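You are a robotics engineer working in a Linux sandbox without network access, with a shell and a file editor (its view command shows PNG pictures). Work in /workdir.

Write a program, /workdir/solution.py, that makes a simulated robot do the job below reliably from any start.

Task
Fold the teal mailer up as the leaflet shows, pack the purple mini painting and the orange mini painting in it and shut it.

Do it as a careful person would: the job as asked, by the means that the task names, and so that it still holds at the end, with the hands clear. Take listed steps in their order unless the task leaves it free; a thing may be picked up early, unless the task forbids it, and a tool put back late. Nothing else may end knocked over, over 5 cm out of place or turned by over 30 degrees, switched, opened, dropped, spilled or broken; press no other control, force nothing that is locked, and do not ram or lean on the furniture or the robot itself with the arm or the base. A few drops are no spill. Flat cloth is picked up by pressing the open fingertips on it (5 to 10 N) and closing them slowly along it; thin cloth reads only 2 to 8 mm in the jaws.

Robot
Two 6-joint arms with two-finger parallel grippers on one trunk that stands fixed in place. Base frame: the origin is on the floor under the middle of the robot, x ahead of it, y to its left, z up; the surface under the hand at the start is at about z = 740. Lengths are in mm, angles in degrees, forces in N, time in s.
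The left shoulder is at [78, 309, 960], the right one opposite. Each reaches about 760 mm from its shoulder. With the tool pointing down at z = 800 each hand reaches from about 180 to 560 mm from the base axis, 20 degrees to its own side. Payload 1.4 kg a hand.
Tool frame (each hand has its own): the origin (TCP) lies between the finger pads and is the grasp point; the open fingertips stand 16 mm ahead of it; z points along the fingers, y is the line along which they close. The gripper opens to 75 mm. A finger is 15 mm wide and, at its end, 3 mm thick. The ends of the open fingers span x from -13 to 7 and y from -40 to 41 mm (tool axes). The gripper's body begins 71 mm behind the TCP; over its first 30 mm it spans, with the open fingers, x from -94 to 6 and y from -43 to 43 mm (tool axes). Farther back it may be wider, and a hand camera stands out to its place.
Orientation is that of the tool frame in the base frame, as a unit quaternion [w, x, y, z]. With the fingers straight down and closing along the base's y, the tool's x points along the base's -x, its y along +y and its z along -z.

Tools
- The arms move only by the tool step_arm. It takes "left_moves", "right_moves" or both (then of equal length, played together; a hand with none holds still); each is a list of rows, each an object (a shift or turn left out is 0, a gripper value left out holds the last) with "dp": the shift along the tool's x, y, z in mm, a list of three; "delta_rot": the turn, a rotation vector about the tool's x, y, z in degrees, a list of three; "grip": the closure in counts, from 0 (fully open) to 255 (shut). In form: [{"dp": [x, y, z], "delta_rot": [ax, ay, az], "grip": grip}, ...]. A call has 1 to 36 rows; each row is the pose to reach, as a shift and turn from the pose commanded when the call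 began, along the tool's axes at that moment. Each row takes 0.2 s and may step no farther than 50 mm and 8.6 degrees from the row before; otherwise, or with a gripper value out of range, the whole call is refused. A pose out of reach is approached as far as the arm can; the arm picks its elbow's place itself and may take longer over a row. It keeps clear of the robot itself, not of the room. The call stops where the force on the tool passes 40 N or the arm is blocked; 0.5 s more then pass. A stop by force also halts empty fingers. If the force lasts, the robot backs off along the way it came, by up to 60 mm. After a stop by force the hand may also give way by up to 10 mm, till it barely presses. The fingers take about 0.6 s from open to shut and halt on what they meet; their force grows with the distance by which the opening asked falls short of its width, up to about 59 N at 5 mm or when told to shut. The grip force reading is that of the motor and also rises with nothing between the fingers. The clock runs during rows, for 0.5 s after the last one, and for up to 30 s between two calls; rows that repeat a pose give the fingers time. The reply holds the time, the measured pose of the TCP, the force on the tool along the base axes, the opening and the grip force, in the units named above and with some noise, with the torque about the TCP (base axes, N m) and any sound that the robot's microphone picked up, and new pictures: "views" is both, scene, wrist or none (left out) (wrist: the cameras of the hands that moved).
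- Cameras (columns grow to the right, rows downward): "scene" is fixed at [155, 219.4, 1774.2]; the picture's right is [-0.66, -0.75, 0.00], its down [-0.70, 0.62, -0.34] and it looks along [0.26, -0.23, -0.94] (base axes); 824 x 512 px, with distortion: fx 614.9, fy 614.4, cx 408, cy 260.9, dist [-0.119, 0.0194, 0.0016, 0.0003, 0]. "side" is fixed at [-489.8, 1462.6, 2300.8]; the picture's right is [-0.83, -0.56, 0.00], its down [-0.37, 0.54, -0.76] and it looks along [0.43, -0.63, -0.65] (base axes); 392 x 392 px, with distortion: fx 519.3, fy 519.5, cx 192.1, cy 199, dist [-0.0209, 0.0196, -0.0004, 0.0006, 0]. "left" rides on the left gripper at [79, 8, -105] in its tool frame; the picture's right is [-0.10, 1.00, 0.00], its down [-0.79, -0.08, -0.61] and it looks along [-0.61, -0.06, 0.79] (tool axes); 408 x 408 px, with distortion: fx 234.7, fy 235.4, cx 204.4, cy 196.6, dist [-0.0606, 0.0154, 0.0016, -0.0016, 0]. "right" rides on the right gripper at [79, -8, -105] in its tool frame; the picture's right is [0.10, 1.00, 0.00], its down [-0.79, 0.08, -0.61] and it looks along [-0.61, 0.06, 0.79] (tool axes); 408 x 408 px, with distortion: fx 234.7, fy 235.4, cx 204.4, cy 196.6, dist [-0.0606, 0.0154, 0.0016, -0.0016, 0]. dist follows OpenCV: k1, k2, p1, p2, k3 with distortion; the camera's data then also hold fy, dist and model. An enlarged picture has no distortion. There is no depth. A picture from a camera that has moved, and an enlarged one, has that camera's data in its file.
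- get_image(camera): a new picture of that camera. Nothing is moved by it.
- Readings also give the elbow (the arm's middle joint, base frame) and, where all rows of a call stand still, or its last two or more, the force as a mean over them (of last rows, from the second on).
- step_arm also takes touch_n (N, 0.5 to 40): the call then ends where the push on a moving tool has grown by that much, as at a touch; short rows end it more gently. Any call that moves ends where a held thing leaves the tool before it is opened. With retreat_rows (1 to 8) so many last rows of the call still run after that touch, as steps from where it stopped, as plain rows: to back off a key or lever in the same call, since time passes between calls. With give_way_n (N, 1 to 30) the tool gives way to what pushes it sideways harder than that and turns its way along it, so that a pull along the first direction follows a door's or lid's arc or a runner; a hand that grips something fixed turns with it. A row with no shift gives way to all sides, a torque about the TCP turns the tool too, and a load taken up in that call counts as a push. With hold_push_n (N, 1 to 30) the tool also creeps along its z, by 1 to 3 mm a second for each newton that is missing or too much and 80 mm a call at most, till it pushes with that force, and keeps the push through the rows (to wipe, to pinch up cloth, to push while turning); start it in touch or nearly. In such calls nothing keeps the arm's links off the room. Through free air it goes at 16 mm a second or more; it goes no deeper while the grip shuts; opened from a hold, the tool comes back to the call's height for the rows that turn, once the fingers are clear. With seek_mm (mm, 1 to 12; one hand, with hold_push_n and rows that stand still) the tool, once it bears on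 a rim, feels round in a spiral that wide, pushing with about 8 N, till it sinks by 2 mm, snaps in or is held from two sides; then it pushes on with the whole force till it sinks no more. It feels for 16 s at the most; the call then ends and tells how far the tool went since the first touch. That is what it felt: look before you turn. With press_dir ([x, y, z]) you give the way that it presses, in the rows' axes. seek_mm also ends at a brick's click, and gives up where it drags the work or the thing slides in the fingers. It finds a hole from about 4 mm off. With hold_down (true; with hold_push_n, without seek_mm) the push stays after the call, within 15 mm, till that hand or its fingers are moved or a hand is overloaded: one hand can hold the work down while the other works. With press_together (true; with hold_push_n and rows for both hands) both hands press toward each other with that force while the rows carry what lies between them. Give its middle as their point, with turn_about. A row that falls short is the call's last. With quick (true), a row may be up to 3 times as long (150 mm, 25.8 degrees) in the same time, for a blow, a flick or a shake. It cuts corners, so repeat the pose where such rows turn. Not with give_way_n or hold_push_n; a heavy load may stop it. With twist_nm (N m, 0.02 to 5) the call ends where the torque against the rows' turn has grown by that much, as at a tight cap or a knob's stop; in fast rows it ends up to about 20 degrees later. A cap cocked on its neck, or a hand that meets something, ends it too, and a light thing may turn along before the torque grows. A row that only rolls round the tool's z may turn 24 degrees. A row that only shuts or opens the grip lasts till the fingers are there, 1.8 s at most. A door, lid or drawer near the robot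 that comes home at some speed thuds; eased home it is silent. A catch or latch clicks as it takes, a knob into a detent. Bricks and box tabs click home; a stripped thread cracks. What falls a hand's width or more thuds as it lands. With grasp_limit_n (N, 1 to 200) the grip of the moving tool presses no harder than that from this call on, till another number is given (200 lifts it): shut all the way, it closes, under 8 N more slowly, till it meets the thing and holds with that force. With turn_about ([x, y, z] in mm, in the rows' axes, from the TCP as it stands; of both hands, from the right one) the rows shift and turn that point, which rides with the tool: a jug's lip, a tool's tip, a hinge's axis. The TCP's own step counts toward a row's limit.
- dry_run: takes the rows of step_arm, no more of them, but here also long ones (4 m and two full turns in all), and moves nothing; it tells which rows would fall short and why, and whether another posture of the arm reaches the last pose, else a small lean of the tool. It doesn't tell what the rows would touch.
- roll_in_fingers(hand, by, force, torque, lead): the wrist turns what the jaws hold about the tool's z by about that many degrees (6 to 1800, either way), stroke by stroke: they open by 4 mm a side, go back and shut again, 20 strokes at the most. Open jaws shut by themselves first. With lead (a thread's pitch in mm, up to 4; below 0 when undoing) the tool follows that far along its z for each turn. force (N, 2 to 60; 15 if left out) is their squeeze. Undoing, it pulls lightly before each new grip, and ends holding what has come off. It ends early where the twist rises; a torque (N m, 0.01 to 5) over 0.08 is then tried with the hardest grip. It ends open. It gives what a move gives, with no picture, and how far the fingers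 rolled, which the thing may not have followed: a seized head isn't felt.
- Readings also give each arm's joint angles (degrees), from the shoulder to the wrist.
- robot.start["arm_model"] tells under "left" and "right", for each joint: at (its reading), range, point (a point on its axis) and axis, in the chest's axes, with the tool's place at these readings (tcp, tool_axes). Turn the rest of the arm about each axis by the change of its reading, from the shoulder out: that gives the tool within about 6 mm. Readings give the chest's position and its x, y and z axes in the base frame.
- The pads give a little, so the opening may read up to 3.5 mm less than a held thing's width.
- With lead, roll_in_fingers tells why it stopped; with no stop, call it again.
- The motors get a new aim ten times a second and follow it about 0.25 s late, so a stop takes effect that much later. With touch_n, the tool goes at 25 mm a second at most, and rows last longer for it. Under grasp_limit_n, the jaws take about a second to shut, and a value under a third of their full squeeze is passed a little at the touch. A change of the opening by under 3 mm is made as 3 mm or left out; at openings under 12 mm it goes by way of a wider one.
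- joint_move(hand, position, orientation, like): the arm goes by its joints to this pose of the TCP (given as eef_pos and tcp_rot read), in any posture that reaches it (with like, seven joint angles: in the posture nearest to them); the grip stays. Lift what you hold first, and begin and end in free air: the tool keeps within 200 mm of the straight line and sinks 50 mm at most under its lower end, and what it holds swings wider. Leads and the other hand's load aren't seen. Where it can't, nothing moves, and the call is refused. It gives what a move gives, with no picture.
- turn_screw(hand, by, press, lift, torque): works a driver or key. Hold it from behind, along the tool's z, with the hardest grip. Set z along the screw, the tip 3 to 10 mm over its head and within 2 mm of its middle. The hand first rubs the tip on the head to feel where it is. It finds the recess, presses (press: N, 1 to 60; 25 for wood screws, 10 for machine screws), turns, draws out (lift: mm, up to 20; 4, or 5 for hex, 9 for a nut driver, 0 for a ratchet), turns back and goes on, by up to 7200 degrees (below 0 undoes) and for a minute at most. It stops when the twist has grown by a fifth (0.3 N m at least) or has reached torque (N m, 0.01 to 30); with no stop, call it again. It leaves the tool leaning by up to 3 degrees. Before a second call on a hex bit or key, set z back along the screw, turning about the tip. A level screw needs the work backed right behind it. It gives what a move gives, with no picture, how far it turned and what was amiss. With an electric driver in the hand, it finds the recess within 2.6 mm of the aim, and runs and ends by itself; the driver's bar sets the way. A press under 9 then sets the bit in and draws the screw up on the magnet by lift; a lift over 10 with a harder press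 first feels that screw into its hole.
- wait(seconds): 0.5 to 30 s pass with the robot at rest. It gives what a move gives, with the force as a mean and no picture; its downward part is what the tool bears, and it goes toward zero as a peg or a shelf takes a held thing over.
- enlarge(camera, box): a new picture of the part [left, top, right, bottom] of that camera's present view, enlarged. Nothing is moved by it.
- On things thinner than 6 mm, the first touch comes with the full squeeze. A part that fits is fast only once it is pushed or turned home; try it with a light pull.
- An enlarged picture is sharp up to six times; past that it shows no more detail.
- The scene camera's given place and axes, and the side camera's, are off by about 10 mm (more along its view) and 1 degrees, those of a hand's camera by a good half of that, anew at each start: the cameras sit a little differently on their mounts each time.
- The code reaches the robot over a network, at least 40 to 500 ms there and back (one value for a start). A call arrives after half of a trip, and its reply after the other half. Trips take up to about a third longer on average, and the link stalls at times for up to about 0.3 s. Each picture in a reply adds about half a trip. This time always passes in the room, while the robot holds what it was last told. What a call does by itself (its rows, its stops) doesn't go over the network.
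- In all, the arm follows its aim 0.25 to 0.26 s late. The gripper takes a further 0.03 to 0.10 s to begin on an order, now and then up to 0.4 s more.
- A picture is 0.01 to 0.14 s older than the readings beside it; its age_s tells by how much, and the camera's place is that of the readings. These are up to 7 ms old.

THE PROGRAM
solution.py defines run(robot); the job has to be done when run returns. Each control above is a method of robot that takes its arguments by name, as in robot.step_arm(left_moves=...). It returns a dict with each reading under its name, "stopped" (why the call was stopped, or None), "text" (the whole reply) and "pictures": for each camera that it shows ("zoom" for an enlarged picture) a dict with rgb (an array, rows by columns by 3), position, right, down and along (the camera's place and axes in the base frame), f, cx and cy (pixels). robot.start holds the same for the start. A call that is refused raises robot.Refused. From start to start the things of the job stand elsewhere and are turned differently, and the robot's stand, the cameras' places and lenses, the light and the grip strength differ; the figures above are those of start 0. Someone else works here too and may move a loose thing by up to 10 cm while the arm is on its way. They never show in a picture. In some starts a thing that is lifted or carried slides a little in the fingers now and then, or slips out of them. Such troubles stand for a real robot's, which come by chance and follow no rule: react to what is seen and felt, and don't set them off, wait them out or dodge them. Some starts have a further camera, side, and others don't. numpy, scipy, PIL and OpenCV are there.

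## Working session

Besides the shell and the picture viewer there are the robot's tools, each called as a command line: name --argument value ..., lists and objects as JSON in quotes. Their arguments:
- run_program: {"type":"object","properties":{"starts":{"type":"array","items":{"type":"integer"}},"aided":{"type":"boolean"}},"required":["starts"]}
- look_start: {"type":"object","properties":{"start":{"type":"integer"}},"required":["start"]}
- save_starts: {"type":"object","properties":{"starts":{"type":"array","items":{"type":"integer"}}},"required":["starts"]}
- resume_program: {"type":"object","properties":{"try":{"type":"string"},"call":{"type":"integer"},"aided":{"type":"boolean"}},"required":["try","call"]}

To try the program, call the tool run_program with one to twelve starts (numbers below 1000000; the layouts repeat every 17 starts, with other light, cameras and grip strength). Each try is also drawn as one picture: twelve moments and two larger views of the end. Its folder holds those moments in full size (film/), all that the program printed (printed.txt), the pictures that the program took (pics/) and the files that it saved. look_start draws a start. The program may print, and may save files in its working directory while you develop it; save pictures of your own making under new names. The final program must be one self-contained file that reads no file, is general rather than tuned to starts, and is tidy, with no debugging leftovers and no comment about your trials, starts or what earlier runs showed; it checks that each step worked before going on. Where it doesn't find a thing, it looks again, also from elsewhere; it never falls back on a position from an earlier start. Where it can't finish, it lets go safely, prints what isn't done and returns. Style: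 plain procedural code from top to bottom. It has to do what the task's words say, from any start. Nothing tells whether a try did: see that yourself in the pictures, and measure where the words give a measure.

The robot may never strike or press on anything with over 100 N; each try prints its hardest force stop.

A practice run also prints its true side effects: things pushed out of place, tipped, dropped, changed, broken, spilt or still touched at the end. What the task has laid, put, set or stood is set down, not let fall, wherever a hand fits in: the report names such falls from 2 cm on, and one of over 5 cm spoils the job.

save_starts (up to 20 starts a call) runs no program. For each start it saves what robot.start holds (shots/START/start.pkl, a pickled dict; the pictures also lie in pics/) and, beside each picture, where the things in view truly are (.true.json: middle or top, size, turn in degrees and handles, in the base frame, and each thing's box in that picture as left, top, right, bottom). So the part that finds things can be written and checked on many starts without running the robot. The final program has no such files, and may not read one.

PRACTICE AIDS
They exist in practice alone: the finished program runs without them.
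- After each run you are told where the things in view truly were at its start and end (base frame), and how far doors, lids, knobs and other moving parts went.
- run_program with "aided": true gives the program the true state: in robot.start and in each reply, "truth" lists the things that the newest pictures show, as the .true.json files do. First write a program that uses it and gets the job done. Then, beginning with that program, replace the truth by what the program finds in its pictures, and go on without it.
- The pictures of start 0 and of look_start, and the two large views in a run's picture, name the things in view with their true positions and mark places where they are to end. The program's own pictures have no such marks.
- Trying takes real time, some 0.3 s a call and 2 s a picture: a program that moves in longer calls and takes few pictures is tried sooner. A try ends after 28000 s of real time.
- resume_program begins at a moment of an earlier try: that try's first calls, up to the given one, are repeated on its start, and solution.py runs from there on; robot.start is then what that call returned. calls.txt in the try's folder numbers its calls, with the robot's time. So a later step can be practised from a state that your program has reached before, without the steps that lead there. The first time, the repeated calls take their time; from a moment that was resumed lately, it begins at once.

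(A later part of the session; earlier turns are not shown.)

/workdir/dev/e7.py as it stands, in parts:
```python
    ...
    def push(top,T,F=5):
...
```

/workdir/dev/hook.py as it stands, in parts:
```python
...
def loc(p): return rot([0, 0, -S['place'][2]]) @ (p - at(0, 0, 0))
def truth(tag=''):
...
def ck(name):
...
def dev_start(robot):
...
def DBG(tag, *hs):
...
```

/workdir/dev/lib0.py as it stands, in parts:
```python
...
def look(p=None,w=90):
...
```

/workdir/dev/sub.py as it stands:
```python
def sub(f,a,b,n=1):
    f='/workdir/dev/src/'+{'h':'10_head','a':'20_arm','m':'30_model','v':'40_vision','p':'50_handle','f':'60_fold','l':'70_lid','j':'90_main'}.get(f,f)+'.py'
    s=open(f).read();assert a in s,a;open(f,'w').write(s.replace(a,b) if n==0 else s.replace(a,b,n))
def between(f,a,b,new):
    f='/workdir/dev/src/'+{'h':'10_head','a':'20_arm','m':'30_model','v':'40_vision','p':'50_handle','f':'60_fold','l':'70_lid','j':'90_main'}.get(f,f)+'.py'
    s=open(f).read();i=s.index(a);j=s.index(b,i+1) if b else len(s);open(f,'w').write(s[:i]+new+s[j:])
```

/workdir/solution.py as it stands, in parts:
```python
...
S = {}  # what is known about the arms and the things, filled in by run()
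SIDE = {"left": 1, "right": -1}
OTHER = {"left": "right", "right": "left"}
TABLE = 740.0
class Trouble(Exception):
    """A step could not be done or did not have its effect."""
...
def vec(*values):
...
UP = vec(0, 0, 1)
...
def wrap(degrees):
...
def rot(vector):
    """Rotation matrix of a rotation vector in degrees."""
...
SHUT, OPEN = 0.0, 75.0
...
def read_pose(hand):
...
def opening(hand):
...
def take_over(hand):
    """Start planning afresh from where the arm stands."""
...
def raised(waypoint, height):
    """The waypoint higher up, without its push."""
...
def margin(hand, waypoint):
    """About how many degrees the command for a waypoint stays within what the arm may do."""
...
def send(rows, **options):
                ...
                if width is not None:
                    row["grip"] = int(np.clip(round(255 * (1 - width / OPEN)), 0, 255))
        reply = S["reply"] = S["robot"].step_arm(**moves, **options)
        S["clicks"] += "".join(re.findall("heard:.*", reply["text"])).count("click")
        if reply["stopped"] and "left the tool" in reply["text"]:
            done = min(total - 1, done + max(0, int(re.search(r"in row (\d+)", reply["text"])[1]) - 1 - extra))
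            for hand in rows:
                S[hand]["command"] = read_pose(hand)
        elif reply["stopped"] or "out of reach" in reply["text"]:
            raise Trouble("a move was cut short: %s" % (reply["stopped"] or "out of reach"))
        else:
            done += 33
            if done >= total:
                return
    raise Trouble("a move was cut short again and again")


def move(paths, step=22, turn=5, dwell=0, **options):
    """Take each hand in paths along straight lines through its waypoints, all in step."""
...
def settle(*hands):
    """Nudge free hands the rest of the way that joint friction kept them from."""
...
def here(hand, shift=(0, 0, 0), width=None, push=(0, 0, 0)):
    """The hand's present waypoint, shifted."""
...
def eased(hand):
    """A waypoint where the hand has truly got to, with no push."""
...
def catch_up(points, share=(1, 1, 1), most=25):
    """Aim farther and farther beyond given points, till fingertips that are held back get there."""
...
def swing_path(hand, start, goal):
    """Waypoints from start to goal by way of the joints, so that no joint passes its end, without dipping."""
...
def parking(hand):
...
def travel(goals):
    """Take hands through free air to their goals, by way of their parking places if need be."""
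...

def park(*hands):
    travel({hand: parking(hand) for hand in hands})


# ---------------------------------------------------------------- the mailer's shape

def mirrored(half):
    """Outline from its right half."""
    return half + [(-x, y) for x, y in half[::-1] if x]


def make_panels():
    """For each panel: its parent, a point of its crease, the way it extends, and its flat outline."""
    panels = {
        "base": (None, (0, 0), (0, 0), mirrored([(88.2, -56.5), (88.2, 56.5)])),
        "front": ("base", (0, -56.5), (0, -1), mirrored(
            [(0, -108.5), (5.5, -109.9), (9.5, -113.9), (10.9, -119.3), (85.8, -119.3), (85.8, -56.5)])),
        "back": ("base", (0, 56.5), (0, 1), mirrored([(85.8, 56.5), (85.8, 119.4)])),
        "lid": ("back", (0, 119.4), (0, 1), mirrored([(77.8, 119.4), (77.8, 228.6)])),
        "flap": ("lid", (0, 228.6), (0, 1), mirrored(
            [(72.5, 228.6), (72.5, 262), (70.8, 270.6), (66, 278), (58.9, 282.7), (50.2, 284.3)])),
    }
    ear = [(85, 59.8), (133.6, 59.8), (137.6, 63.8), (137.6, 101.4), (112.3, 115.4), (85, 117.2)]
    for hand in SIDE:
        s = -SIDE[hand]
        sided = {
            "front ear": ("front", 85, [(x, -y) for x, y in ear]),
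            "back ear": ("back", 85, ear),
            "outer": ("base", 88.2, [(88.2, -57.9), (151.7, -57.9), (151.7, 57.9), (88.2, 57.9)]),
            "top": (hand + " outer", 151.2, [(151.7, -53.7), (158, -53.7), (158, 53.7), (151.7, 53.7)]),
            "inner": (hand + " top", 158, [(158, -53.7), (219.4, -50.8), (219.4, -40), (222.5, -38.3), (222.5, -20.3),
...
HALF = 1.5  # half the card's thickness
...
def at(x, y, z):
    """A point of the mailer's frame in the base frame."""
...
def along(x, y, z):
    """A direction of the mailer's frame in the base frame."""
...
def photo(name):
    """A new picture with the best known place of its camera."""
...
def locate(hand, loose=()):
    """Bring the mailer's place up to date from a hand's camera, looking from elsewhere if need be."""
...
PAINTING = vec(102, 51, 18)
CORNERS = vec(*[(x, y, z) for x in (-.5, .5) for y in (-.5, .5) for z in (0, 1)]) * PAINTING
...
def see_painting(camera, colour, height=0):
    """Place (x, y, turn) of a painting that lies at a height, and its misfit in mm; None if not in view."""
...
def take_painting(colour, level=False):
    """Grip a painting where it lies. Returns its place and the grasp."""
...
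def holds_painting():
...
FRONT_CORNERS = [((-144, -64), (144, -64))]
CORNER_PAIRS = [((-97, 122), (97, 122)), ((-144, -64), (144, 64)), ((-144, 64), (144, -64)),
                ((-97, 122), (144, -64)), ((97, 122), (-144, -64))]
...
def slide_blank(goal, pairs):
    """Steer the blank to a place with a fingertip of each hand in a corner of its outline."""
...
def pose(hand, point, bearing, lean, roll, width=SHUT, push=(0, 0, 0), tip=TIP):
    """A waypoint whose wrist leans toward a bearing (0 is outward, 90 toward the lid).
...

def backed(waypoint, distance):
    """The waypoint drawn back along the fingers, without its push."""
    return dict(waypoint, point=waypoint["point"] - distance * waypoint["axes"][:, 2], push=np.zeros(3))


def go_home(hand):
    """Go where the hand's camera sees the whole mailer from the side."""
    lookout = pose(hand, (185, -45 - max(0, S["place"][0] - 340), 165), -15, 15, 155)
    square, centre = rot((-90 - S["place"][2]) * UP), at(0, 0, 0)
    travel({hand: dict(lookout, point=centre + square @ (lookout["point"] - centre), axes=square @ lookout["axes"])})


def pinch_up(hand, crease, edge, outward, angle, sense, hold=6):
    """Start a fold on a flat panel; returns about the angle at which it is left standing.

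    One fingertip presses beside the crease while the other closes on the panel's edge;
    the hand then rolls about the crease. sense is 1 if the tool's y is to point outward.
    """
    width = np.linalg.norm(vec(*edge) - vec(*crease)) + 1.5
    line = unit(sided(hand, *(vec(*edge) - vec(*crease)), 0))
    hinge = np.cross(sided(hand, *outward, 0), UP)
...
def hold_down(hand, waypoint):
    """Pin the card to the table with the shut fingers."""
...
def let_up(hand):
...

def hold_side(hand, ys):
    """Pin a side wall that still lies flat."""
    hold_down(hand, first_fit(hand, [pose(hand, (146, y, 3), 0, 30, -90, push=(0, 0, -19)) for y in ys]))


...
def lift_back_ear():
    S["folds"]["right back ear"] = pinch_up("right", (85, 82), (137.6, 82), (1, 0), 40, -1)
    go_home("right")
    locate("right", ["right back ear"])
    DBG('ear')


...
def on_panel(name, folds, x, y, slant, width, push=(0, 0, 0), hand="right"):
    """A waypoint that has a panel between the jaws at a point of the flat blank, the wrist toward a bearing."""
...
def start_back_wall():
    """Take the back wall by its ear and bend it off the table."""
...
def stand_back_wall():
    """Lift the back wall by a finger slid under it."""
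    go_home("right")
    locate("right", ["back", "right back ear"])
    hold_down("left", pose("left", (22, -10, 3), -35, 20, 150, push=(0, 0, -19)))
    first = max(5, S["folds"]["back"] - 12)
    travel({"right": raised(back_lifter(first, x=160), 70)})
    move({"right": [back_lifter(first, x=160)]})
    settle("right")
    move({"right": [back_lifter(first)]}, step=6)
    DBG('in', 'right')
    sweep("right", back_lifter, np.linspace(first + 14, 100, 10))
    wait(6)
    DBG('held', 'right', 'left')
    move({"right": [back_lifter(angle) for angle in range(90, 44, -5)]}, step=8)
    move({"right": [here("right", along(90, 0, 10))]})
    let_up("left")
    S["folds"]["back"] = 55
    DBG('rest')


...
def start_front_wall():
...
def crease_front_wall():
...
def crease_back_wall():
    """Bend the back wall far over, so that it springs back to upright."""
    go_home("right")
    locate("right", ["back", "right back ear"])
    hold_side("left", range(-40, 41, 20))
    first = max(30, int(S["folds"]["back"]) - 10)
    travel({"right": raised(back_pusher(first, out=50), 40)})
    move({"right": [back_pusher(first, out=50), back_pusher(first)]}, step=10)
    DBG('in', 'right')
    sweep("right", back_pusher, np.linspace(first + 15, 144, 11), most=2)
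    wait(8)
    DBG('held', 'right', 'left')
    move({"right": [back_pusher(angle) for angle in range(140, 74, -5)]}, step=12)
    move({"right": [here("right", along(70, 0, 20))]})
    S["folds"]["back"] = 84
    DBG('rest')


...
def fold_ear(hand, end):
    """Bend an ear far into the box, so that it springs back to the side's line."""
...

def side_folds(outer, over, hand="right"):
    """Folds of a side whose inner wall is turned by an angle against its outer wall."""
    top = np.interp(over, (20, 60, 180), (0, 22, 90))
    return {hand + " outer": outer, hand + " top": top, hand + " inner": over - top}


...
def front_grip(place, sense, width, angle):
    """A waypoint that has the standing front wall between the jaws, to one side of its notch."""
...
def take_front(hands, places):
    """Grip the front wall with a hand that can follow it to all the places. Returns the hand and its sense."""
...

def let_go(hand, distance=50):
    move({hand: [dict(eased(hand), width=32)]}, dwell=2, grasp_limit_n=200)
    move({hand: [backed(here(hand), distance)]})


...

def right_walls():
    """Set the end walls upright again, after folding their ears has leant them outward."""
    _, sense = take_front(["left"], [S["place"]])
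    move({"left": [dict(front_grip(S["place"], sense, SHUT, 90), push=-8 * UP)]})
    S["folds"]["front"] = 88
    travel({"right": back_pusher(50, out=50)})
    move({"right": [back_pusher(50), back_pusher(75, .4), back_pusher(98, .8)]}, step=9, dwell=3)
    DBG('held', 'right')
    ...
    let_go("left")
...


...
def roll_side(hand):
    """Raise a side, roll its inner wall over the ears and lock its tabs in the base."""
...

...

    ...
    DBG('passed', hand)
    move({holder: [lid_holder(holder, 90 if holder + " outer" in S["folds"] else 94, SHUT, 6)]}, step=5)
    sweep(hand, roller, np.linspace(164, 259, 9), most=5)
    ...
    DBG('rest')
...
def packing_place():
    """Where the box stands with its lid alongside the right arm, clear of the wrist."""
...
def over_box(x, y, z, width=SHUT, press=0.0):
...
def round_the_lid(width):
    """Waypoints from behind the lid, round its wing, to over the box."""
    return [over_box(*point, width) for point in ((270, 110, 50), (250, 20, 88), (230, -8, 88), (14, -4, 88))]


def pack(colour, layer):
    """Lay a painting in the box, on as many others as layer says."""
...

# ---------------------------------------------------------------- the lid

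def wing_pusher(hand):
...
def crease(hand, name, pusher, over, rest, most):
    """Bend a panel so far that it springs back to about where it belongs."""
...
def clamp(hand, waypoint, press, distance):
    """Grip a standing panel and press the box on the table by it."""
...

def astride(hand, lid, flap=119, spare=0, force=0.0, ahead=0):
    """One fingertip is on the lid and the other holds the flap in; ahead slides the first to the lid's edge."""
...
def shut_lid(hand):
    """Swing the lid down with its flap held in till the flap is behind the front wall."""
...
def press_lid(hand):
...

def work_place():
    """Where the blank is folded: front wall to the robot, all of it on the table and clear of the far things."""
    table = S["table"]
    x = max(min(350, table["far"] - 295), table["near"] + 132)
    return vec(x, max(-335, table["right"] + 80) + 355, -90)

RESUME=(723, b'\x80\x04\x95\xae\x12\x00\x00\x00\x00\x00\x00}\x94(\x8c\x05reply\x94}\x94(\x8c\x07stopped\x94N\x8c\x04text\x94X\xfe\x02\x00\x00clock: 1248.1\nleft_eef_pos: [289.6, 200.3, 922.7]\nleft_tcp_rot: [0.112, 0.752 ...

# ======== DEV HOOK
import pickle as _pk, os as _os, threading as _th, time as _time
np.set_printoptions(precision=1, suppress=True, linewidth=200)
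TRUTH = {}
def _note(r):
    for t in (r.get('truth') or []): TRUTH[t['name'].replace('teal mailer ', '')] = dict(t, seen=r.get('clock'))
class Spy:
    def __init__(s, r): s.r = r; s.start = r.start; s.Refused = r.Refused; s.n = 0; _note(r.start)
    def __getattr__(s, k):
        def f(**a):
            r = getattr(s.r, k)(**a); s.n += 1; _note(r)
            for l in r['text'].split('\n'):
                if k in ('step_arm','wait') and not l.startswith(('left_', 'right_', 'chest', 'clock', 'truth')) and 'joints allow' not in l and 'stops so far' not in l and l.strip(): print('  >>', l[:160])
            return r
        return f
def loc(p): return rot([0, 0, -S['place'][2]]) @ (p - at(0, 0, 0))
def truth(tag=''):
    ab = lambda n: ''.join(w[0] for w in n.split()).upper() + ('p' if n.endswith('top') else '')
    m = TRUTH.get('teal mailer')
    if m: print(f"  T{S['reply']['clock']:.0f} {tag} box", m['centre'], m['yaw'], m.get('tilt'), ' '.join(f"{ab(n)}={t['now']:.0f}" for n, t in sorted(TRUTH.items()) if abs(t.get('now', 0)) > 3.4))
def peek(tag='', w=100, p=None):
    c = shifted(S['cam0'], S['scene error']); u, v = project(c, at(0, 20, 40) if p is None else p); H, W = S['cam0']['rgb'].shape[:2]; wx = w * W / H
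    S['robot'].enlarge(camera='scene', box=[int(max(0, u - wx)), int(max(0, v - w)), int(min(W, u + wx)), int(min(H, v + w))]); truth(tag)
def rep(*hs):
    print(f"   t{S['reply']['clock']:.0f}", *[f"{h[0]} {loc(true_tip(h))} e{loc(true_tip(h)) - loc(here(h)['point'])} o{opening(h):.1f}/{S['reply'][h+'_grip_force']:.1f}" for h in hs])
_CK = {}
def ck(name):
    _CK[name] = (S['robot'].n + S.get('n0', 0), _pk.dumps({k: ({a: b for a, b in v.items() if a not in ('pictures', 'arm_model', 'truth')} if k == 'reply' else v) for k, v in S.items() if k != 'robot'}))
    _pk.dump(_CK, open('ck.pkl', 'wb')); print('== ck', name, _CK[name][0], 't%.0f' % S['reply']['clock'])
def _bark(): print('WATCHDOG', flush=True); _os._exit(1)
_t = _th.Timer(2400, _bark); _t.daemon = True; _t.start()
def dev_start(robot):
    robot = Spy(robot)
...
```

```bash
cd /workdir/dev; rm -f ../solution.py; cp -r src /tmp/src_bak_0800; python3 - <<'EOF'
from sub import *
# ---- arm: resync on stops
sub('a','''        elif reply["stopped"] or "out of reach" in reply["text"]:
            raise''','''        elif reply["stopped"] or "out of reach" in reply["text"]:
            for hand in SIDE if reply["stopped"] else rows:
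                take_over(hand)
            raise''')
sub('a','''def park(*hands):
    travel({hand: parking(hand) for hand in hands})
''','''def park(*hands):
    travel({hand: parking(hand) for hand in hands})


def backed(waypoint, distance):
    """The waypoint drawn back along the fingers, without its push."""
    return dict(waypoint, point=waypoint["point"] - distance * waypoint["axes"][:, 2], push=np.zeros(3))


def withdraw(hand):
    """Let go of whatever the hand is at, and draw it back as far as the arm allows."""
    move({hand: [dict(eased(hand), width=min(OPEN, opening(hand) + 20))]}, dwell=2, grasp_limit_n=200)
    ways = [backed(here(hand), 60), raised(backed(here(hand), 30), 40), raised(here(hand), 50), here(hand)]
    move({hand: [max(ways, key=lambda waypoint: min(margin(hand, waypoint), 2))]}, step=12)


def free_hands():
    """After a step has gone wrong, bring both hands to their parking places."""
    for act in (withdraw, park, park):
        for hand in ("right", "left"):
            try:
                act(hand)
            except Trouble as trouble:
                print("while freeing the %s hand, %s" % (hand, trouble))
    for hand in SIDE:
        tcp, axes = S[hand]["command"]
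        x, y, z, w = Rotation.from_matrix(axes).as_quat()
        if np.linalg.norm(read_pose(hand)[0] - tcp) > 6:
            S["reply"] = S["robot"].joint_move(hand=hand, position=tcp.tolist(), orientation=[w, x, y, z])
''')
between('f','def backed(waypoint','def go_home','')

# ---- shifting the box, letting go
between('f','def let_go(hand','def right_walls','''def let_go(hand, distance=50, rise=0):
    move({hand: [dict(eased(hand), width=32)]}, dwell=2, grasp_limit_n=200)
    move({hand: [raised(backed(here(hand), distance), rise)]})


def is_near(goal):
    change = goal - S["place"]
    return abs(change[0]) < 8 and abs(change[1]) < 22 and abs(wrap(change[2])) < 5


def shift_box(goal, hands=SIDE):
    """Slide the mailer to a place by its standing front wall."""
    for _ in range(5):
        if is_near(goal):
            return
        places = np.linspace(S["place"], vec(*goal[:2], S["place"][2] + wrap(goal[2] - S["place"][2])), 6)
        hand, sense = take_front(hands, places)
        path = [dict(front_grip(place, sense, SHUT, 86), push=-UP) for place in places]
        move({hand: path}, step=8)
        catch_up({hand: path[-1]["point"]}, (1, 1, 0), 15)
        let_go(hand)
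        S["place"], S["folds"]["front"] = places[-1], max(82, S["folds"]["front"])
        look(hand, *([] if locked("right") else ["front", "back"]))
        DBG('shifted')
    raise Trouble("the mailer could not be slid into place")


def locked(hand):
    return hand + " outer" in S["folds"]


''')
sub('f','''def pinch_up(''','''def look(hand, *loose):
    """Measure the mailer's place and the named folds afresh."""
    if np.linalg.norm(here(OTHER[hand])["point"] - parking(OTHER[hand])["point"]) > 5:
        park(OTHER[hand])
    go_home(hand)
    locate(hand, loose)
    SEEN(loose)


def pinch_up(''')
sub('f','''    go_home("right")
    locate("right", ["right back ear"])
    DBG('ear')
''','')
sub('f','''    go_home("right")
    locate("right", ["back", "right back ear"])
    hold_down("left", pose''','''    hold_down("left", pose''')
sub('f','''    go_home("right")
    locate("right", ["front", "back"])
    DBG('front')
''','')
sub('f','''    go_home("right")
    locate("right", ["back", "right back ear"])
    hold_side(''','''    hold_side(''')
sub('f','''    move({"right": [here("right", along(70, 0, 20))]})
''','''    move({"right": [here("right", along(70, 0, 20))]})
    let_up("left")
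''')
sub('f','''def side_folds(''','''def fold_ears(hand):
    hold_side(OTHER[hand], (0, -20))
    for end in ("back", "front"):
        fold_ear(hand, end)
    let_up(OTHER[hand])


def side_folds(''')
sub('f','''90 if holder + " outer" in S["folds"] else 94''','''90 if locked(holder) else 94''')

# ---- packing and lid
between('l','def pack(colour','# ---------------------------------------------------------------- the lid','''def in_box(colour, layer):
    """Whether the right camera sees a painting lie flat and well within the walls, on so many others."""
    seen = see_painting(photo("right"), colour, 2 * HALF + layer * PAINTING[2])
    print('  in_box', seen and (loc(vec(*seen[0][:2], 0)), seen[0][2] - S["place"][2], seen[1]))
    if not seen or seen[1] > 5:
        return False
    corners = CORNERS @ rot([0, 0, seen[0][2]]).T + vec(*seen[0][:2], TABLE) - at(0, 0, 0)
    return (abs(corners @ rot([0, 0, S["place"][2]]))[:, :2] < (80, 56)).all()


def pack(colour, layer):
    """Lay a painting in the box, on as many others as layer says."""
    rest = 2 * HALF + layer * PAINTING[2] + 5
    park("right")
    take_painting(colour, level=True)
    move({"right": [here("right", 20 * UP)]})
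    path = round_the_lid(SHUT)
    for leg in (swing_path("right", here("right"), path[0]), path[1:]):
        if holds_painting():
            move({"right": leg}, step=24)
    if not holds_painting():
        raise Trouble("the %s painting slipped out of the fingers" % colour)
    settle("right")
    seen = see_painting(photo("right"), colour, 83)
    print('  in hand', seen and (loc(vec(*seen[0][:2], 0)), seen[0][2] - S["place"][2], seen[1]))
    move({"right": [over_box(14, -3, rest + 3), over_box(14, -3, rest, press=2)]}, step=7)
    move({"right": [dict(eased("right"), width=59)]}, dwell=2, grasp_limit_n=200)
    move({"right": [here("right", (88 - rest) * UP)]}, step=10)
    packed = in_box(colour, layer)
    move({"right": [over_box(230, -8, 88, 59)]}, step=30)
    DBG('packed')
    return packed


''')
sub('l','(14, -4, 88))]','(14, -3, 88))]')
sub('l','''def astride(''','''def crease_right():
    """Crease the right wing and the flap while the left hand holds the lid."""
    clamp("left", on_panel("lid", S["folds"], 62, 190, 20, 44, hand="left"), 12, 85)
    crease("right", "right wing", wing_pusher("right"), 162, 92, 5.5)
    crease("right", "flap", flap_pusher, 112, 63, 6)
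    let_go("left", 85)


def crease_left():
    """Crease the left wing while the right hand holds the front wall."""
    clamp("right", pose("right", (30, -57, 44), 0, 46, -180, 32), 14, 45)
    crease("left", "left wing", wing_pusher("left"), 163, 92, 5.5)
    let_go("right", 10, 45)


def astride(''')

between('j','def work_place',None,'''def work_place():
    """Where the folding begins: front wall to the robot, and the lid clear of the far things."""
    table = S["table"]
    x = min(max(min(350, table["far"] - 295), table["near"] + 80), 375)
    return vec(x, max(-335, table["right"] + 80) + 355, -90)


def attempt(step, *arguments):
    """Do a step; if it goes wrong, free the hands and begin it again."""
    for _ in range(2):
        try:
            return step(*arguments)
        except Trouble as trouble:
            print("trying again, as", trouble)
            free_hands()
    return step(*arguments)


def fold(name):
    return S["folds"].get(name, 0)


def lay_out():
    park("left", "right")
    locate("right")
    slide_blank(work_place(), CORNER_PAIRS)


def raise_back_wall():
    for _ in range(7):
        look("right", *(name for name in ("back", "right back ear") if name in S["folds"]))
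        if fold("back") > 36:
            return
        if fold("back") > 11:
            stand_back_wall()
        elif fold("right back ear") > 8:
            start_back_wall()
        else:
            lift_back_ear()
    raise Trouble("the back wall would not come up")


def raise_front_wall():
    for _ in range(6):
        look("right", *(name for name in ("front", "back") if name in S["folds"]))
        if fold("front") > 73:
            return
        if fold("front") > 9:
            crease_front_wall()
        else:
            slide_blank(vec(max(390, S["table"]["near"] + 132), work_place()[1], -90), FRONT_CORNERS)
            park("left")
            start_front_wall()
    raise Trouble("the front wall would not come up")


def finish_back_wall():
    for _ in range(4):
        look("right", "back", "right back ear")
        if fold("back") > 72:
            return
        if S["place"][0] > 405:
            shift_box(vec(390, 20, -90))
        crease_back_wall()
    raise Trouble("the back wall would not stay up")


def turn_ears_in(hand):
    look(hand, "front", "back")
    shift_box(vec(368, 20, -90))
    fold_ears(hand)


def lock_side(hand):
    look(hand, *([] if locked(OTHER[hand]) else ["front", "back"]))
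    shift_box(vec(368, 20, -90))
    clicks = S["clicks"]
    roll_side(hand)
    print('  clicks', S["clicks"] - clicks)


def end_walls():
    look("right", "front", "back")
    right_walls()


def pack_painting(colour, layer):
    look("right")
    shift_box(packing_place(), ["right"])
    print('  packed', pack(colour, layer))


def lid_right():
    look("right")
    shift_box(vec(366, 20, -90), ["right"])
    crease_right()


def lid_left():
    look("right", "lid", "flap")
    crease_left()


def close_lid():
    look("right", "lid", "flap", "left wing")
    shut_lid("left")
    look("right", "lid")
    press_lid("right")


STEPS = [
    ("finding the mailer", survey),
    ("laying the purple painting aside", set_aside, "purple"),
    ("laying the orange painting aside", set_aside, "orange"),
    ("laying the blank out", lay_out),
    ("lifting the back wall", raise_back_wall),
    ("folding the front wall up", raise_front_wall),
    ("folding the back wall up", finish_back_wall),
    ("folding the right ears in", turn_ears_in, "right"),
    ("folding the left ears in", turn_ears_in, "left"),
    ("setting the end walls upright", end_walls),
    ("locking the right side", lock_side, "right"),
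    ("locking the left side", lock_side, "left"),
    ("packing the purple painting", pack_painting, "purple", 0),
    ("packing the orange painting", pack_painting, "orange", 1),
    ("folding the right wing and the flap in", lid_right),
    ("folding the left wing in", lid_left),
    ("shutting the lid", close_lid),
]


def run(robot):
    dev_start(robot)
    for index, (_, step, *arguments) in enumerate(STEPS):
        if SKIP(index): continue
        try:
            attempt(step, *arguments)
        except (Trouble, robot.Refused) as trouble:
            print("stopped, as", trouble)
            print("not done:", "; ".join(entry[0] for entry in STEPS[index:]))
            free_hands()
            return
        DONE(index)
    park("left", "right")
    print("the mailer is folded, packed and shut")
''')
s=open('hook.py').read()
s+='''
import sys as _sys, builtins as _b
_LOG = open('log.txt', 'w')
def print(*a, **k):
    _b.print(*a, **k, file=_LOG, flush=True)
    if VERBOSE or (a and isinstance(a[0], str) and a[0].startswith(('stopped', 'trying', 'the mailer', 'while'))): _b.print(*a, **k, flush=True)
def SEEN(loose):
    print('  see', S['place'], {n: round(S['folds'][n]) for n in loose}); truth('seen')
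def SKIP(i): return i <= S.get('done', -1) or i > LAST
def DONE(i):
    S['done'] = i; ck('s%d' % i); print('=====', STEPS[i][0], 'real %.0f' % (_time.time() - _T0), 'cpu %.0f' % _time.process_time(), S.get('table') if i == 0 else '')
_T0 = _time.time(); VERBOSE = False; LAST = 99
'''
open('hook.py','w').write(s)
open('x0.py','w').write('')
EOF
WD=20000 python3 mk.py x0.py; python3 -m pyflakes ../solution.py 2>&1 | head; grep -n "right_walls\|hold_side\|fold_ear" ../runs/05[5-9]*/solution.py ../runs/06[01]*/solution.py | grep -v "def " | tail -12; tail -12 ../runs/055*/solution.py;  tail -12 ../runs/061*/solution.py
```

```text
python3.13: No module named pyflakes
../runs/055_start11/solution.py:1223:    hold_side("left", range(-40, 41, 20))
../runs/055_start11/solution.py:1473:    right_walls()
../runs/056_start11/solution.py:1223:    hold_side("left", range(-40, 41, 20))
../runs/057_start11/solution.py:1223:    hold_side("left", range(-40, 41, 20))
../runs/058_start11/solution.py:1223:    hold_side("left", range(-40, 41, 20))
../runs/058_start11/solution.py:1507:    hold_side("left", range(-40, 41, 20))
../runs/059_start11/solution.py:1223:    hold_side("left", range(-40, 41, 20))
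../runs/060_start11/solution.py:1223:    hold_side("left", range(-40, 41, 20))
../runs/061_start11/solution.py:1223:    hold_side("left", range(-40, 41, 20))
        k = vec(*PANELS[n][3]); L(np.c_[k, np.full(len(k), 3)] @ R.T + t, (0, 0, 255))
    p, R = true_pose(h); o = opening(h) / 2
    for g in (-1, 1): L(vec((7, g * o, 16), (7, g * (o + 3), 16), (-3, g * (o + 3), 16), (-3, g * o, 16)) @ R.T + p, (0, 255, 255))
    _ZN[0] += 1; cv2.imwrite('z%02d.png' % _ZN[0], im); rep(h)
def DBG2(angle, force, h):
    e = loc(true_tip(h)) - loc(here(h)['point']); print(f"[{angle:.0f}:F{force:.1f} e{e[0]:.0f},{e[1]:.0f},{e[2]:.0f}]", end='')
def run(robot):
    dev_start(robot)
    right_walls()
    park('left'); go_home('right'); locate('right', ['front','back']); truth(); ck('ears')
    start_side('right'); ck('pinched')
    roll_side('right'); park('left'); go_home('right'); photo('right'); ck('side1')
    im = np.ascontiguousarray(pic['rgb'][..., ::-1]); L = lambda P, col: cv2.polylines(im, [np.int32(np.clip(project(c, P), -2000, 2000) * 8)], True, col, 1, cv2.LINE_AA, 3)
    for n, (R, t) in panel_frames(S['place'], S['folds']).items():
        k = vec(*PANELS[n][3]); L(np.c_[k, np.full(len(k), 3)] @ R.T + t, (0, 0, 255))
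    p, R = true_pose(h); o = opening(h) / 2
    for g in (-1, 1): L(vec((7, g * o, 16), (7, g * (o + 3), 16), (-3, g * (o + 3), 16), (-3, g * o, 16)) @ R.T + p, (0, 255, 255))
    _ZN[0] += 1; cv2.imwrite('z%02d.png' % _ZN[0], im); rep(h)
def DBG2(angle, force, h):
    e = loc(true_tip(h)) - loc(here(h)['point']); print(f"[{angle:.0f}:F{force:.1f} e{e[0]:.0f},{e[1]:.0f},{e[2]:.0f}]", end='')
def run(robot):
    dev_start(robot); hand='right'
    seat_tabs(hand)
    let_go('left',85); DBG('rest'); ck('side1')
```

```bash
cd /workdir/dev; echo "LAST=6" > x0.py; WD=20000 python3 mk.py x0.py
```

```text
(no output)
```

run_program --starts '[0,2,3,6]' --aided true

```text
start 0: the program ran to its end; ended at 204 s after 114 calls; force stops 0; side effects: none; picture: runs/071_start0/film.png
truly, at the start (base frame, mm): teal mailer middle [412.0, 61.0, 741.0], turned -79.0 degrees; purple mini painting middle [296.0, -256.0, 749.0], turned 50.0 degrees; teal mailer inside top [416.0, 62.0, 743.0], turned -79.0 degrees; orange mini painting middle [457.0, -276.0, 749.0], turned -26.0 degrees; teal mailer right inner wall middle [448.0, -125.0, 741.0], turned to 0.0 degrees (shut 90.0, open 0.0); teal mailer right front ear middle [348.0, -64.0, 741.0], turned to -0.0 degrees (shut 90.0, open 0.0); teal mailer right wall top middle [442.0, -91.0, 741.0], turned to 0.0 degrees (shut 90.0, open 0.0); teal mailer right outer wall middle [435.0, -57.0, 741.0], turned to -0.0 degrees (shut 90.0, open 0.0); teal mailer left inner wall middle [376.0, 246.0, 741.0], turned to 0.0 degrees (shut 90.0, open 0.0); teal mailer right back ear middle [518.0, -30.0, 741.0], turned to 0.0 degrees (shut 90.0, open 0.0); teal mailer front wall middle [326.0, 44.0, 741.0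], turned to 0.0 degrees (shut 90.0, open 0.0); teal mailer left wall top middle [382.0, 213.0, 741.0], turned to 0.0 degrees (shut 90.0, open 0.0); teal mailer left outer wall middle [389.0, 179.0, 741.0], turned to -0.0 degrees (shut 90.0, open 0.0); teal mailer back wall middle [498.0, 78.0, 741.0], turned to -0.0 degrees (shut 90.0, open 0.0); teal mailer left back ear middle [476.0, 185.0, 741.0], turned to 0.0 degrees (shut 90.0, open 0.0); teal mailer right lid wing middle [603.0, -4.0, 741.0], turned to 0.0 degrees (shut 90.0, open 0.0)
truly, at the end (base frame, mm): teal mailer middle [412.0, 61.0, 741.0], turned -79.0 degrees; purple mini painting middle [296.0, -256.0, 749.0], turned 50.0 degrees; teal mailer inside top [416.0, 62.0, 743.0], turned -79.0 degrees; orange mini painting middle [457.0, -276.0, 749.0], turned -26.0 degrees; teal mailer left inner wall middle [376.0, 246.0, 741.0], turned to 0.0 degrees (shut 90.0, open 0.0); teal mailer left wall top middle [382.0, 213.0, 741.0], turned to 0.0 degrees (shut 90.0, open 0.0); teal mailer left front ear middle [306.0, 152.0, 741.0], turned to -0.0 degrees (shut 90.0, open 0.0); teal mailer left outer wall middle [389.0, 179.0, 741.0], turned to -0.0 degrees (shut 90.0, open 0.0); teal mailer left back ear middle [476.0, 185.0, 741.0], turned to 0.0 degrees (shut 90.0, open 0.0); teal mailer right front ear middle [348.0, -64.0, 741.0], turned to -0.0 degrees (shut 90.0, open 0.0); teal mailer right inner wall middle [448.0, -125.0, 741.0], turned to 0.0 degrees (shut 90.0, open 0.0); teal mailer front wall middle [326.0, 44.0, 741.0], turned to 0.0 degrees (shut 90.0, open 0.0); teal mailer right wall top middle [442.0, -91.0, 741.0], turned to 0.0 degrees (shut 90.0, open 0.0); teal mailer right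 outer wall middle [435.0, -57.0, 741.0], turned to -0.0 degrees (shut 90.0, open 0.0); teal mailer back wall middle [498.0, 78.0, 741.0], turned to -0.0 degrees (shut 90.0, open 0.0); teal mailer left lid wing middle [564.0, 193.0, 741.0], turned to 0.0 degrees (shut 90.0, open 0.0)
truly, parts that move: teal mailer right inner wall turns from 90 (shut) to 0 (open) degrees: 0 at the start, 0 to 0 on the way, 0 at the end; teal mailer right front ear turns from 90 (shut) to 0 (open) degrees: -0 at the start, -0 to -0 on the way, -0 at the end; teal mailer right wall top turns from 90 (shut) to 0 (open) degrees: 0 at the start, 0 to 0 on the way, 0 at the end; teal mailer right outer wall turns from 90 (shut) to 0 (open) degrees: -0 at the start, -0 to -0 on the way, -0 at the end; teal mailer left inner wall turns from 90 (shut) to 0 (open) degrees: 0 at the start, 0 to 0 on the way, 0 at the end; teal mailer right back ear turns from 90 (shut) to 0 (open) degrees: 0 at the start, 0 to 0 on the way, 0 at the end; teal mailer front wall turns from 90 (shut) to 0 (open) degrees: 0 at the start, 0 to 0 on the way, 0 at the end; teal mailer left wall top turns from 90 (shut) to 0 (open) degrees: 0 at the start, 0 to 0 on the way, 0 at the end
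trying again, as a move was cut short: out of reach
while freeing the right hand, a move was cut short: out of reach
trying again, as a move was cut short: out of reach
while freeing the right hand, a move was cut short: out of reach
stopped, as a move was cut short: out of reach
while freeing the right hand, a move was cut short: out of reach

start 2: the program ran to its end; ended at 218 s after 144 calls; force stops 0; side effects: none; picture: runs/071_start2/film.png
truly, at the start (base frame, mm): teal mailer middle [400.0, 217.0, 741.0], turned -26.0 degrees; purple mini painting middle [333.0, -202.0, 749.0], turned -55.0 degrees; teal mailer inside top [402.0, 220.0, 743.0], turned -26.0 degrees; orange mini painting middle [576.0, -34.0, 749.0], turned 76.0 degrees; teal mailer left outer wall middle [292.0, 269.0, 741.0], turned to -0.0 degrees (shut 90.0, open 0.0); teal mailer left wall top middle [261.0, 284.0, 741.0], turned to -0.0 degrees (shut 90.0, open 0.0); teal mailer left front ear middle [264.0, 187.0, 741.0], turned to -0.0 degrees (shut 90.0, open 0.0); teal mailer left inner wall middle [230.0, 299.0, 741.0], turned to -0.0 degrees (shut 90.0, open 0.0); teal mailer left back ear middle [339.0, 343.0, 741.0], turned to 0.0 degrees (shut 90.0, open 0.0); teal mailer front wall middle [362.0, 138.0, 741.0], turned to 0.0 degrees (shut 90.0, open 0.0); teal mailer back wall middle [439.0, 296.0, 741.0], turned to -0.0 degrees (shut 90.0, open 0.0); teal mailer left lid wing middle [386.0, 418.0, 741.0], turned to 0.0 degrees (shut 90.0, open 0.0); teal mailer lid middle [476.0, 374.0, 741.0], turned to -0.0 degrees (shut 90.0, open 0.0); teal mailer right outer wall middle [509.0, 165.0, 741.0], turned to -0.0 degrees (shut 90.0, open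 0.0); teal mailer right front ear middle [462.0, 91.0, 741.0], turned to -0.0 degrees (shut 90.0, open 0.0); teal mailer right back ear middle [537.0, 247.0, 741.0], turned to 0.0 degrees (shut 90.0, open 0.0)
truly, at the end (base frame, mm): teal mailer middle [400.0, 217.0, 741.0], turned -26.0 degrees; purple mini painting middle [333.0, -202.0, 749.0], turned -55.0 degrees; teal mailer inside top [402.0, 220.0, 743.0], turned -26.0 degrees; orange mini painting middle [576.0, -34.0, 749.0], turned 76.0 degrees; teal mailer left outer wall middle [292.0, 269.0, 741.0], turned to -0.0 degrees (shut 90.0, open 0.0); teal mailer left wall top middle [261.0, 284.0, 741.0], turned to -0.0 degrees (shut 90.0, open 0.0); teal mailer left inner wall middle [230.0, 299.0, 741.0], turned to -0.0 degrees (shut 90.0, open 0.0); teal mailer left front ear middle [264.0, 187.0, 741.0], turned to -0.0 degrees (shut 90.0, open 0.0); teal mailer left back ear middle [339.0, 343.0, 741.0], turned to 0.0 degrees (shut 90.0, open 0.0); teal mailer front wall middle [362.0, 138.0, 741.0], turned to 0.0 degrees (shut 90.0, open 0.0); teal mailer back wall middle [439.0, 296.0, 741.0], turned to -0.0 degrees (shut 90.0, open 0.0); teal mailer left lid wing middle [386.0, 418.0, 741.0], turned to 0.0 degrees (shut 90.0, open 0.0); teal mailer lid middle [476.0, 374.0, 741.0], turned to -0.0 degrees (shut 90.0, open 0.0); teal mailer right outer wall middle [509.0, 165.0, 741.0], turned to -0.0 degrees (shut 90.0, open 0.0); teal mailer right front ear middle [462.0, 91.0, 741.0], turned to -0.0 degrees (shut 90.0, open 0.0); teal mailer right back ear middle [537.0, 247.0, 741.0], turned to 0.0 degrees (shut 90.0, open 0.0)
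truly, parts that move: teal mailer left outer wall turns from 90 (shut) to 0 (open) degrees: -0 at the start, -0 to -0 on the way, -0 at the end; teal mailer left wall top turns from 90 (shut) to 0 (open) degrees: -0 at the start, -0 to -0 on the way, -0 at the end; teal mailer left front ear turns from 90 (shut) to 0 (open) degrees: -0 at the start, -0 to -0 on the way, -0 at the end; teal mailer left inner wall turns from 90 (shut) to 0 (open) degrees: -0 at the start, -0 to -0 on the way, -0 at the end; teal mailer left back ear turns from 90 (shut) to 0 (open) degrees: 0 at the start, 0 to 0 on the way, 0 at the end; teal mailer front wall turns from 90 (shut) to 0 (open) degrees: 0 at the start, 0 to 0 on the way, 0 at the end; teal mailer back wall turns from 90 (shut) to 0 (open) degrees: -0 at the start, -0 to -0 on the way, -0 at the end; teal mailer left lid wing turns from 90 (shut) to 0 (open) degrees: 0 at the start, 0 to 0 on the way, 0 at the end
trying again, as a move was cut short: out of reach
trying again, as a move was cut short: out of reach
stopped, as a move was cut short: out of reach

start 3: the program ran to its end; ended at 187 s after 115 calls; force stops 0; side effects: none; picture: runs/071_start3/film.png
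truly, at the start (base frame, mm): teal mailer middle [306.0, 155.0, 741.0], turned -166.0 degrees; purple mini painting middle [208.0, -163.0, 749.0], turned -17.0 degrees; teal mailer inside top [307.0, 152.0, 743.0], turned -166.0 degrees; orange mini painting middle [463.0, -170.0, 749.0], turned 66.0 degrees; teal mailer back wall middle [328.0, 70.0, 741.0], turned to -0.0 degrees (shut 90.0, open 0.0); teal mailer tuck flap middle [370.0, -94.0, 741.0], turned to -0.0 degrees (shut 90.0, open 0.0); teal mailer right lid wing middle [252.0, -39.0, 741.0], turned to 0.0 degrees (shut 90.0, open 0.0); teal mailer front wall middle [284.0, 240.0, 741.0], turned to 0.0 degrees (shut 90.0, open 0.0); teal mailer lid middle [349.0, -14.0, 741.0], turned to -0.0 degrees (shut 90.0, open 0.0); teal mailer left outer wall middle [422.0, 185.0, 741.0], turned to -0.0 degrees (shut 90.0, open 0.0); teal mailer right outer wall middle [190.0, 126.0, 741.0], turned to -0.0 degrees (shut 90.0, open 0.0); teal mailer left back ear middle [434.0, 99.0, 741.0], turned to 0.0 degrees (shut 90.0, open 0.0); teal mailer right back ear middle [221.0, 44.0, 741.0], turned to 0.0 degrees (shut 90.0, open 0.0); teal mailer left wall top middle [456.0, 194.0, 741.0], turned to 0.0 degrees (shut 90.0, open 0.0); teal mailer left front ear middle [391.0, 267.0, 741.0], turned to -0.0 degrees (shut 90.0, open 0.0); teal mailer right front ear middle [178.0, 212.0, 741.0], turned to -0.0 degrees (shut 90.0, open 0.0)
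truly, at the end (base frame, mm): teal mailer middle [306.0, 155.0, 741.0], turned -166.0 degrees; purple mini painting middle [208.0, -163.0, 749.0], turned -17.0 degrees; teal mailer inside top [307.0, 152.0, 743.0], turned -166.0 degrees; orange mini painting middle [463.0, -170.0, 749.0], turned 66.0 degrees; teal mailer front wall middle [284.0, 240.0, 741.0], turned to 0.0 degrees (shut 90.0, open 0.0); teal mailer left front ear middle [391.0, 267.0, 741.0], turned to -0.0 degrees (shut 90.0, open 0.0); teal mailer right front ear middle [178.0, 212.0, 741.0], turned to -0.0 degrees (shut 90.0, open 0.0); teal mailer left outer wall middle [422.0, 185.0, 741.0], turned to -0.0 degrees (shut 90.0, open 0.0); teal mailer right outer wall middle [190.0, 126.0, 741.0], turned to -0.0 degrees (shut 90.0, open 0.0); teal mailer left wall top middle [456.0, 194.0, 741.0], turned to 0.0 degrees (shut 90.0, open 0.0); teal mailer tuck flap middle [370.0, -94.0, 741.0], turned to -0.0 degrees (shut 90.0, open 0.0); teal mailer back wall middle [328.0, 70.0, 741.0], turned to -0.0 degrees (shut 90.0, open 0.0); teal mailer right wall top middle [156.0, 117.0, 741.0], turned to -0.0 degrees (shut 90.0, open 0.0); teal mailer left inner wall middle [489.0, 202.0, 741.0], turned to 0.0 degrees (shut 90.0, open 0.0); teal mailer left back ear middle [434.0, 99.0, 741.0], turned to 0.0 degrees (shut 90.0, open 0.0); teal mailer right lid wing middle [252.0, -39.0, 741.0], turned to 0.0 degrees (shut 90.0, open 0.0)
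truly, parts that move: teal mailer back wall turns from 90 (shut) to 0 (open) degrees: -0 at the start, -0 to -0 on the way, -0 at the end; teal mailer tuck flap turns from 90 (shut) to 0 (open) degrees: -0 at the start, -0 to -0 on the way, -0 at the end; teal mailer right lid wing turns from 90 (shut) to 0 (open) degrees: 0 at the start, 0 to 0 on the way, 0 at the end; teal mailer front wall turns from 90 (shut) to 0 (open) degrees: 0 at the start, 0 to 0 on the way, 0 at the end; teal mailer lid turns from 90 (shut) to 0 (open) degrees: -0 at the start, -0 to -0 on the way, -0 at the end; teal mailer left outer wall turns from 90 (shut) to 0 (open) degrees: -0 at the start, -0 to -0 on the way, -0 at the end; teal mailer right outer wall turns from 90 (shut) to 0 (open) degrees: -0 at the start, -0 to -0 on the way, -0 at the end; teal mailer left back ear turns from 90 (shut) to 0 (open) degrees: 0 at the start, 0 to 0 on the way, 0 at the end
trying again, as a move was cut short: out of reach
while freeing the right hand, a move was cut short: out of reach
trying again, as a move was cut short: out of reach
while freeing the right hand, a move was cut short: out of reach
stopped, as a move was cut short: out of reach

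start 6: the program ran to its end; ended at 201 s after 136 calls; force stops 0; side effects: none; picture: runs/071_start6/film.png
truly, at the start (base frame, mm): teal mailer middle [454.0, 139.0, 741.0], turned 49.0 degrees; purple mini painting middle [551.0, -137.0, 749.0], turned 64.0 degrees; teal mailer inside top [451.0, 141.0, 743.0], turned 49.0 degrees; orange mini painting middle [407.0, -123.0, 749.0], turned 76.0 degrees; teal mailer left inner wall middle [330.0, -4.0, 741.0], turned to 0.0 degrees (shut 90.0, open 0.0); teal mailer left wall top middle [352.0, 22.0, 741.0], turned to 0.0 degrees (shut 90.0, open 0.0); teal mailer left back ear middle [317.0, 113.0, 741.0], turned to 0.0 degrees (shut 90.0, open 0.0); teal mailer left lid wing middle [257.0, 178.0, 741.0], turned to 0.0 degrees (shut 90.0, open 0.0); teal mailer left front ear middle [447.0, -1.0, 741.0], turned to -0.0 degrees (shut 90.0, open 0.0); teal mailer left outer wall middle [375.0, 48.0, 741.0], turned to -0.0 degrees (shut 90.0, open 0.0); teal mailer back wall middle [388.0, 197.0, 741.0], turned to -0.0 degrees (shut 90.0, open 0.0); teal mailer lid middle [323.0, 253.0, 741.0], turned to -0.0 degrees (shut 90.0, open 0.0); teal mailer tuck flap middle [260.0, 308.0, 741.0], turned to -0.0 degrees (shut 90.0, open 0.0); teal mailer right lid wing middle [388.0, 329.0, 741.0], turned to 0.0 degrees (shut 90.0, open 0.0); teal mailer right back ear middle [461.0, 279.0, 741.0], turned to 0.0 degrees (shut 90.0, open 0.0); teal mailer front wall middle [520.0, 81.0, 741.0], turned to 0.0 degrees (shut 90.0, open 0.0)
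truly, at the end (base frame, mm): teal mailer middle [454.0, 139.0, 741.0], turned 49.0 degrees; purple mini painting middle [551.0, -137.0, 749.0], turned 64.0 degrees; teal mailer inside top [451.0, 141.0, 743.0], turned 49.0 degrees; orange mini painting middle [407.0, -123.0, 749.0], turned 76.0 degrees; teal mailer lid middle [323.0, 253.0, 741.0], turned to -0.0 degrees (shut 90.0, open 0.0); teal mailer tuck flap middle [260.0, 308.0, 741.0], turned to -0.0 degrees (shut 90.0, open 0.0); teal mailer left lid wing middle [257.0, 178.0, 741.0], turned to 0.0 degrees (shut 90.0, open 0.0); teal mailer back wall middle [388.0, 197.0, 741.0], turned to -0.0 degrees (shut 90.0, open 0.0); teal mailer right lid wing middle [388.0, 329.0, 741.0], turned to 0.0 degrees (shut 90.0, open 0.0); teal mailer left back ear middle [317.0, 113.0, 741.0], turned to 0.0 degrees (shut 90.0, open 0.0); teal mailer right back ear middle [461.0, 279.0, 741.0], turned to 0.0 degrees (shut 90.0, open 0.0); teal mailer left outer wall middle [375.0, 48.0, 741.0], turned to -0.0 degrees (shut 90.0, open 0.0); teal mailer right outer wall middle [533.0, 229.0, 741.0], turned to -0.0 degrees (shut 90.0, open 0.0); teal mailer left wall top middle [352.0, 22.0, 741.0], turned to 0.0 degrees (shut 90.0, open 0.0); teal mailer left inner wall middle [330.0, -4.0, 741.0], turned to 0.0 degrees (shut 90.0, open 0.0); teal mailer right wall top middle [556.0, 255.0, 741.0], turned to 0.0 degrees (shut 90.0, open 0.0)
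truly, parts that move: teal mailer left inner wall turns from 90 (shut) to 0 (open) degrees: 0 at the start, 0 to 0 on the way, 0 at the end; teal mailer left wall top turns from 90 (shut) to 0 (open) degrees: 0 at the start, 0 to 0 on the way, 0 at the end; teal mailer left back ear turns from 90 (shut) to 0 (open) degrees: 0 at the start, 0 to 0 on the way, 0 at the end; teal mailer left lid wing turns from 90 (shut) to 0 (open) degrees: 0 at the start, 0 to 0 on the way, 0 at the end; teal mailer left front ear turns from 90 (shut) to 0 (open) degrees: -0 at the start, -0 to -0 on the way, -0 at the end; teal mailer left outer wall turns from 90 (shut) to 0 (open) degrees: -0 at the start, -0 to -0 on the way, -0 at the end; teal mailer back wall turns from 90 (shut) to 0 (open) degrees: -0 at the start, -0 to -0 on the way, -0 at the end; teal mailer lid turns from 90 (shut) to 0 (open) degrees: -0 at the start, -0 to -0 on the way, -0 at the end
trying again, as a move was cut short: out of reach
while freeing the right hand, a move was cut short: out of reach
while freeing the left hand, a move was cut short: out of reach
trying again, as a move was cut short: out of reach
while freeing the right hand, a move was cut short: out of reach
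stopped, as a move was cut short: out of reach
while freeing the right hand, a move was cut short: out of reach
```

```bash
cd /workdir/runs; ls -d 07*; grep -h "=====" 07[1-4]*/log.txt
```

```text
070_start11
071_start0
071_start2
071_start3
071_start6
```

```bash
cd /workdir/runs; for d in 071*; do echo $d; head -6 $d/log.txt | cut -c1-220; head -8 $d/calls.txt | tr '\n' ';'; done; ls -la --time-style=full-iso 071*/printed.txt 071*/solution.py; diff <(sed -n '/^def calibration_views/,/^def calibrate/p' 029*/solution.py) <(sed -n '/^def calibration_views/,/^def calibrate/p' ../solution.py); sed -n '/^def travel/,/^def park/p' 029*/solution.py
```

```text
071_start0
  >> right hand out of reach, approached as far as the arm can: row 5 (row 5: the arm would meet the other arm; short by 5.0 mm and 1.0 degrees)
trying again, as a move was cut short: out of reach
  >> right hand out of reach, approached as far as the arm can: row 1 (row 1: the arm would meet the other arm; short by 7.0 mm and 0.0 degrees)
while freeing the right hand, a move was cut short: out of reach
  >> right hand out of reach, approached as far as the arm can: row 5 (row 5: the arm would meet the other arm; short by 8.0 mm and 2.0 degrees)
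trying again, as a move was cut short: out of reach
1 2.9 s step_arm;2 3.1 s get_image;3 3.5 s get_image;4 3.9 s get_image;5 11.3 s step_arm;6 11.5 s get_image;7 14.1 s step_arm;8 14.4 s get_image;071_start2
  >> right hand out of reach, approached as far as the arm can: row 6 (row 6: the arm would meet the other arm; short by 14.0 mm and 7.0 degrees)
trying again, as a move was cut short: out of reach
  >> right hand out of reach, approached as far as the arm can: row 6 (row 6: the arm would meet the other arm; short by 14.0 mm and 7.0 degrees)
trying again, as a move was cut short: out of reach
  >> right hand out of reach, approached as far as the arm can: row 5 (row 5: the arm would meet the other arm; short by 4.0 mm and 2.0 degrees)
stopped, as a move was cut short: out of reach
1 2.4 s step_arm;2 2.5 s get_image;3 2.7 s get_image;4 2.8 s get_image;5 7.2 s step_arm;6 7.3 s get_image;7 11.0 s step_arm;8 11.1 s get_image;071_start3
  >> right hand out of reach, approached as far as the arm can: row 14 (row 14: the arm would meet the other arm; short by 7.0 mm and 3.0 degrees)
trying again, as a move was cut short: out of reach
  >> right hand out of reach, approached as far as the arm can: row 1 (row 1: the arm would meet the other arm; short by 15.0 mm and 1.0 degrees)
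while freeing the right hand, a move was cut short: out of reach
  >> right hand out of reach, approached as far as the arm can: row 14 (row 14: the arm would meet the other arm; short by 8.0 mm and 4.0 degrees)
trying again, as a move was cut short: out of reach
1 2.0 s step_arm;2 2.1 s get_image;3 2.3 s get_image;4 2.5 s get_image;5 7.3 s step_arm;6 7.5 s get_image;7 9.9 s step_arm;8 10.1 s get_image;071_start6
  >> right hand out of reach, approached as far as the arm can: row 14 (row 14: the arm would meet the other arm; short by 5.0 mm and 2.0 degrees)
trying again, as a move was cut short: out of reach
  >> right hand out of reach, approached as far as the arm can: row 1 (row 1: the arm would meet the other arm; short by 19.0 mm and 1.0 degrees)
while freeing the right hand, a move was cut short: out of reach
  >> left hand out of reach, approached as far as the arm can: row 1 (row 1: the arm would meet the other arm; short by 4.0 mm and 1.0 degrees)
while freeing the left hand, a move was cut short: out of reach
1 2.0 s step_arm;2 2.0 s get_image;3 2.1 s get_image;4 2.2 s get_image;5 7.1 s step_arm;6 7.2 s get_image;7 9.6 s step_arm;8 9.7 s get_image;-rw-r--r-- 1 agent agent   346 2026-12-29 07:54:34.894941558 +0000 071_start0/printed.txt
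-rw-r--r-- 1 agent agent 83676 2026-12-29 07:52:34.124567481 +0000 071_start0/solution.py
-rw-r--r-- 1 agent agent   151 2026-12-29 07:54:51.590942262 +0000 071_start2/printed.txt
-rw-r--r-- 1 agent agent 83676 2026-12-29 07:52:34.713550123 +0000 071_start2/solution.py
-rw-r--r-- 1 agent agent   281 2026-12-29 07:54:31.648033841 +0000 071_start3/printed.txt
-rw-r--r-- 1 agent agent 83676 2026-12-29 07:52:34.356627507 +0000 071_start3/solution.py
-rw-r--r-- 1 agent agent   410 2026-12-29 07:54:43.174941907 +0000 071_start6/printed.txt
-rw-r--r-- 1 agent agent 83676 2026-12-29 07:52:34.174068597 +0000 071_start6/solution.py
def travel(goals):
    """Swing hands through free air to their goals."""
    paths = {hand: swing_path(hand, goal, TABLE + 200) for hand, goal in goals.items()}
    move(paths, step=36, turn=6.5, grasp_limit_n=200)


def park(*hands):
```

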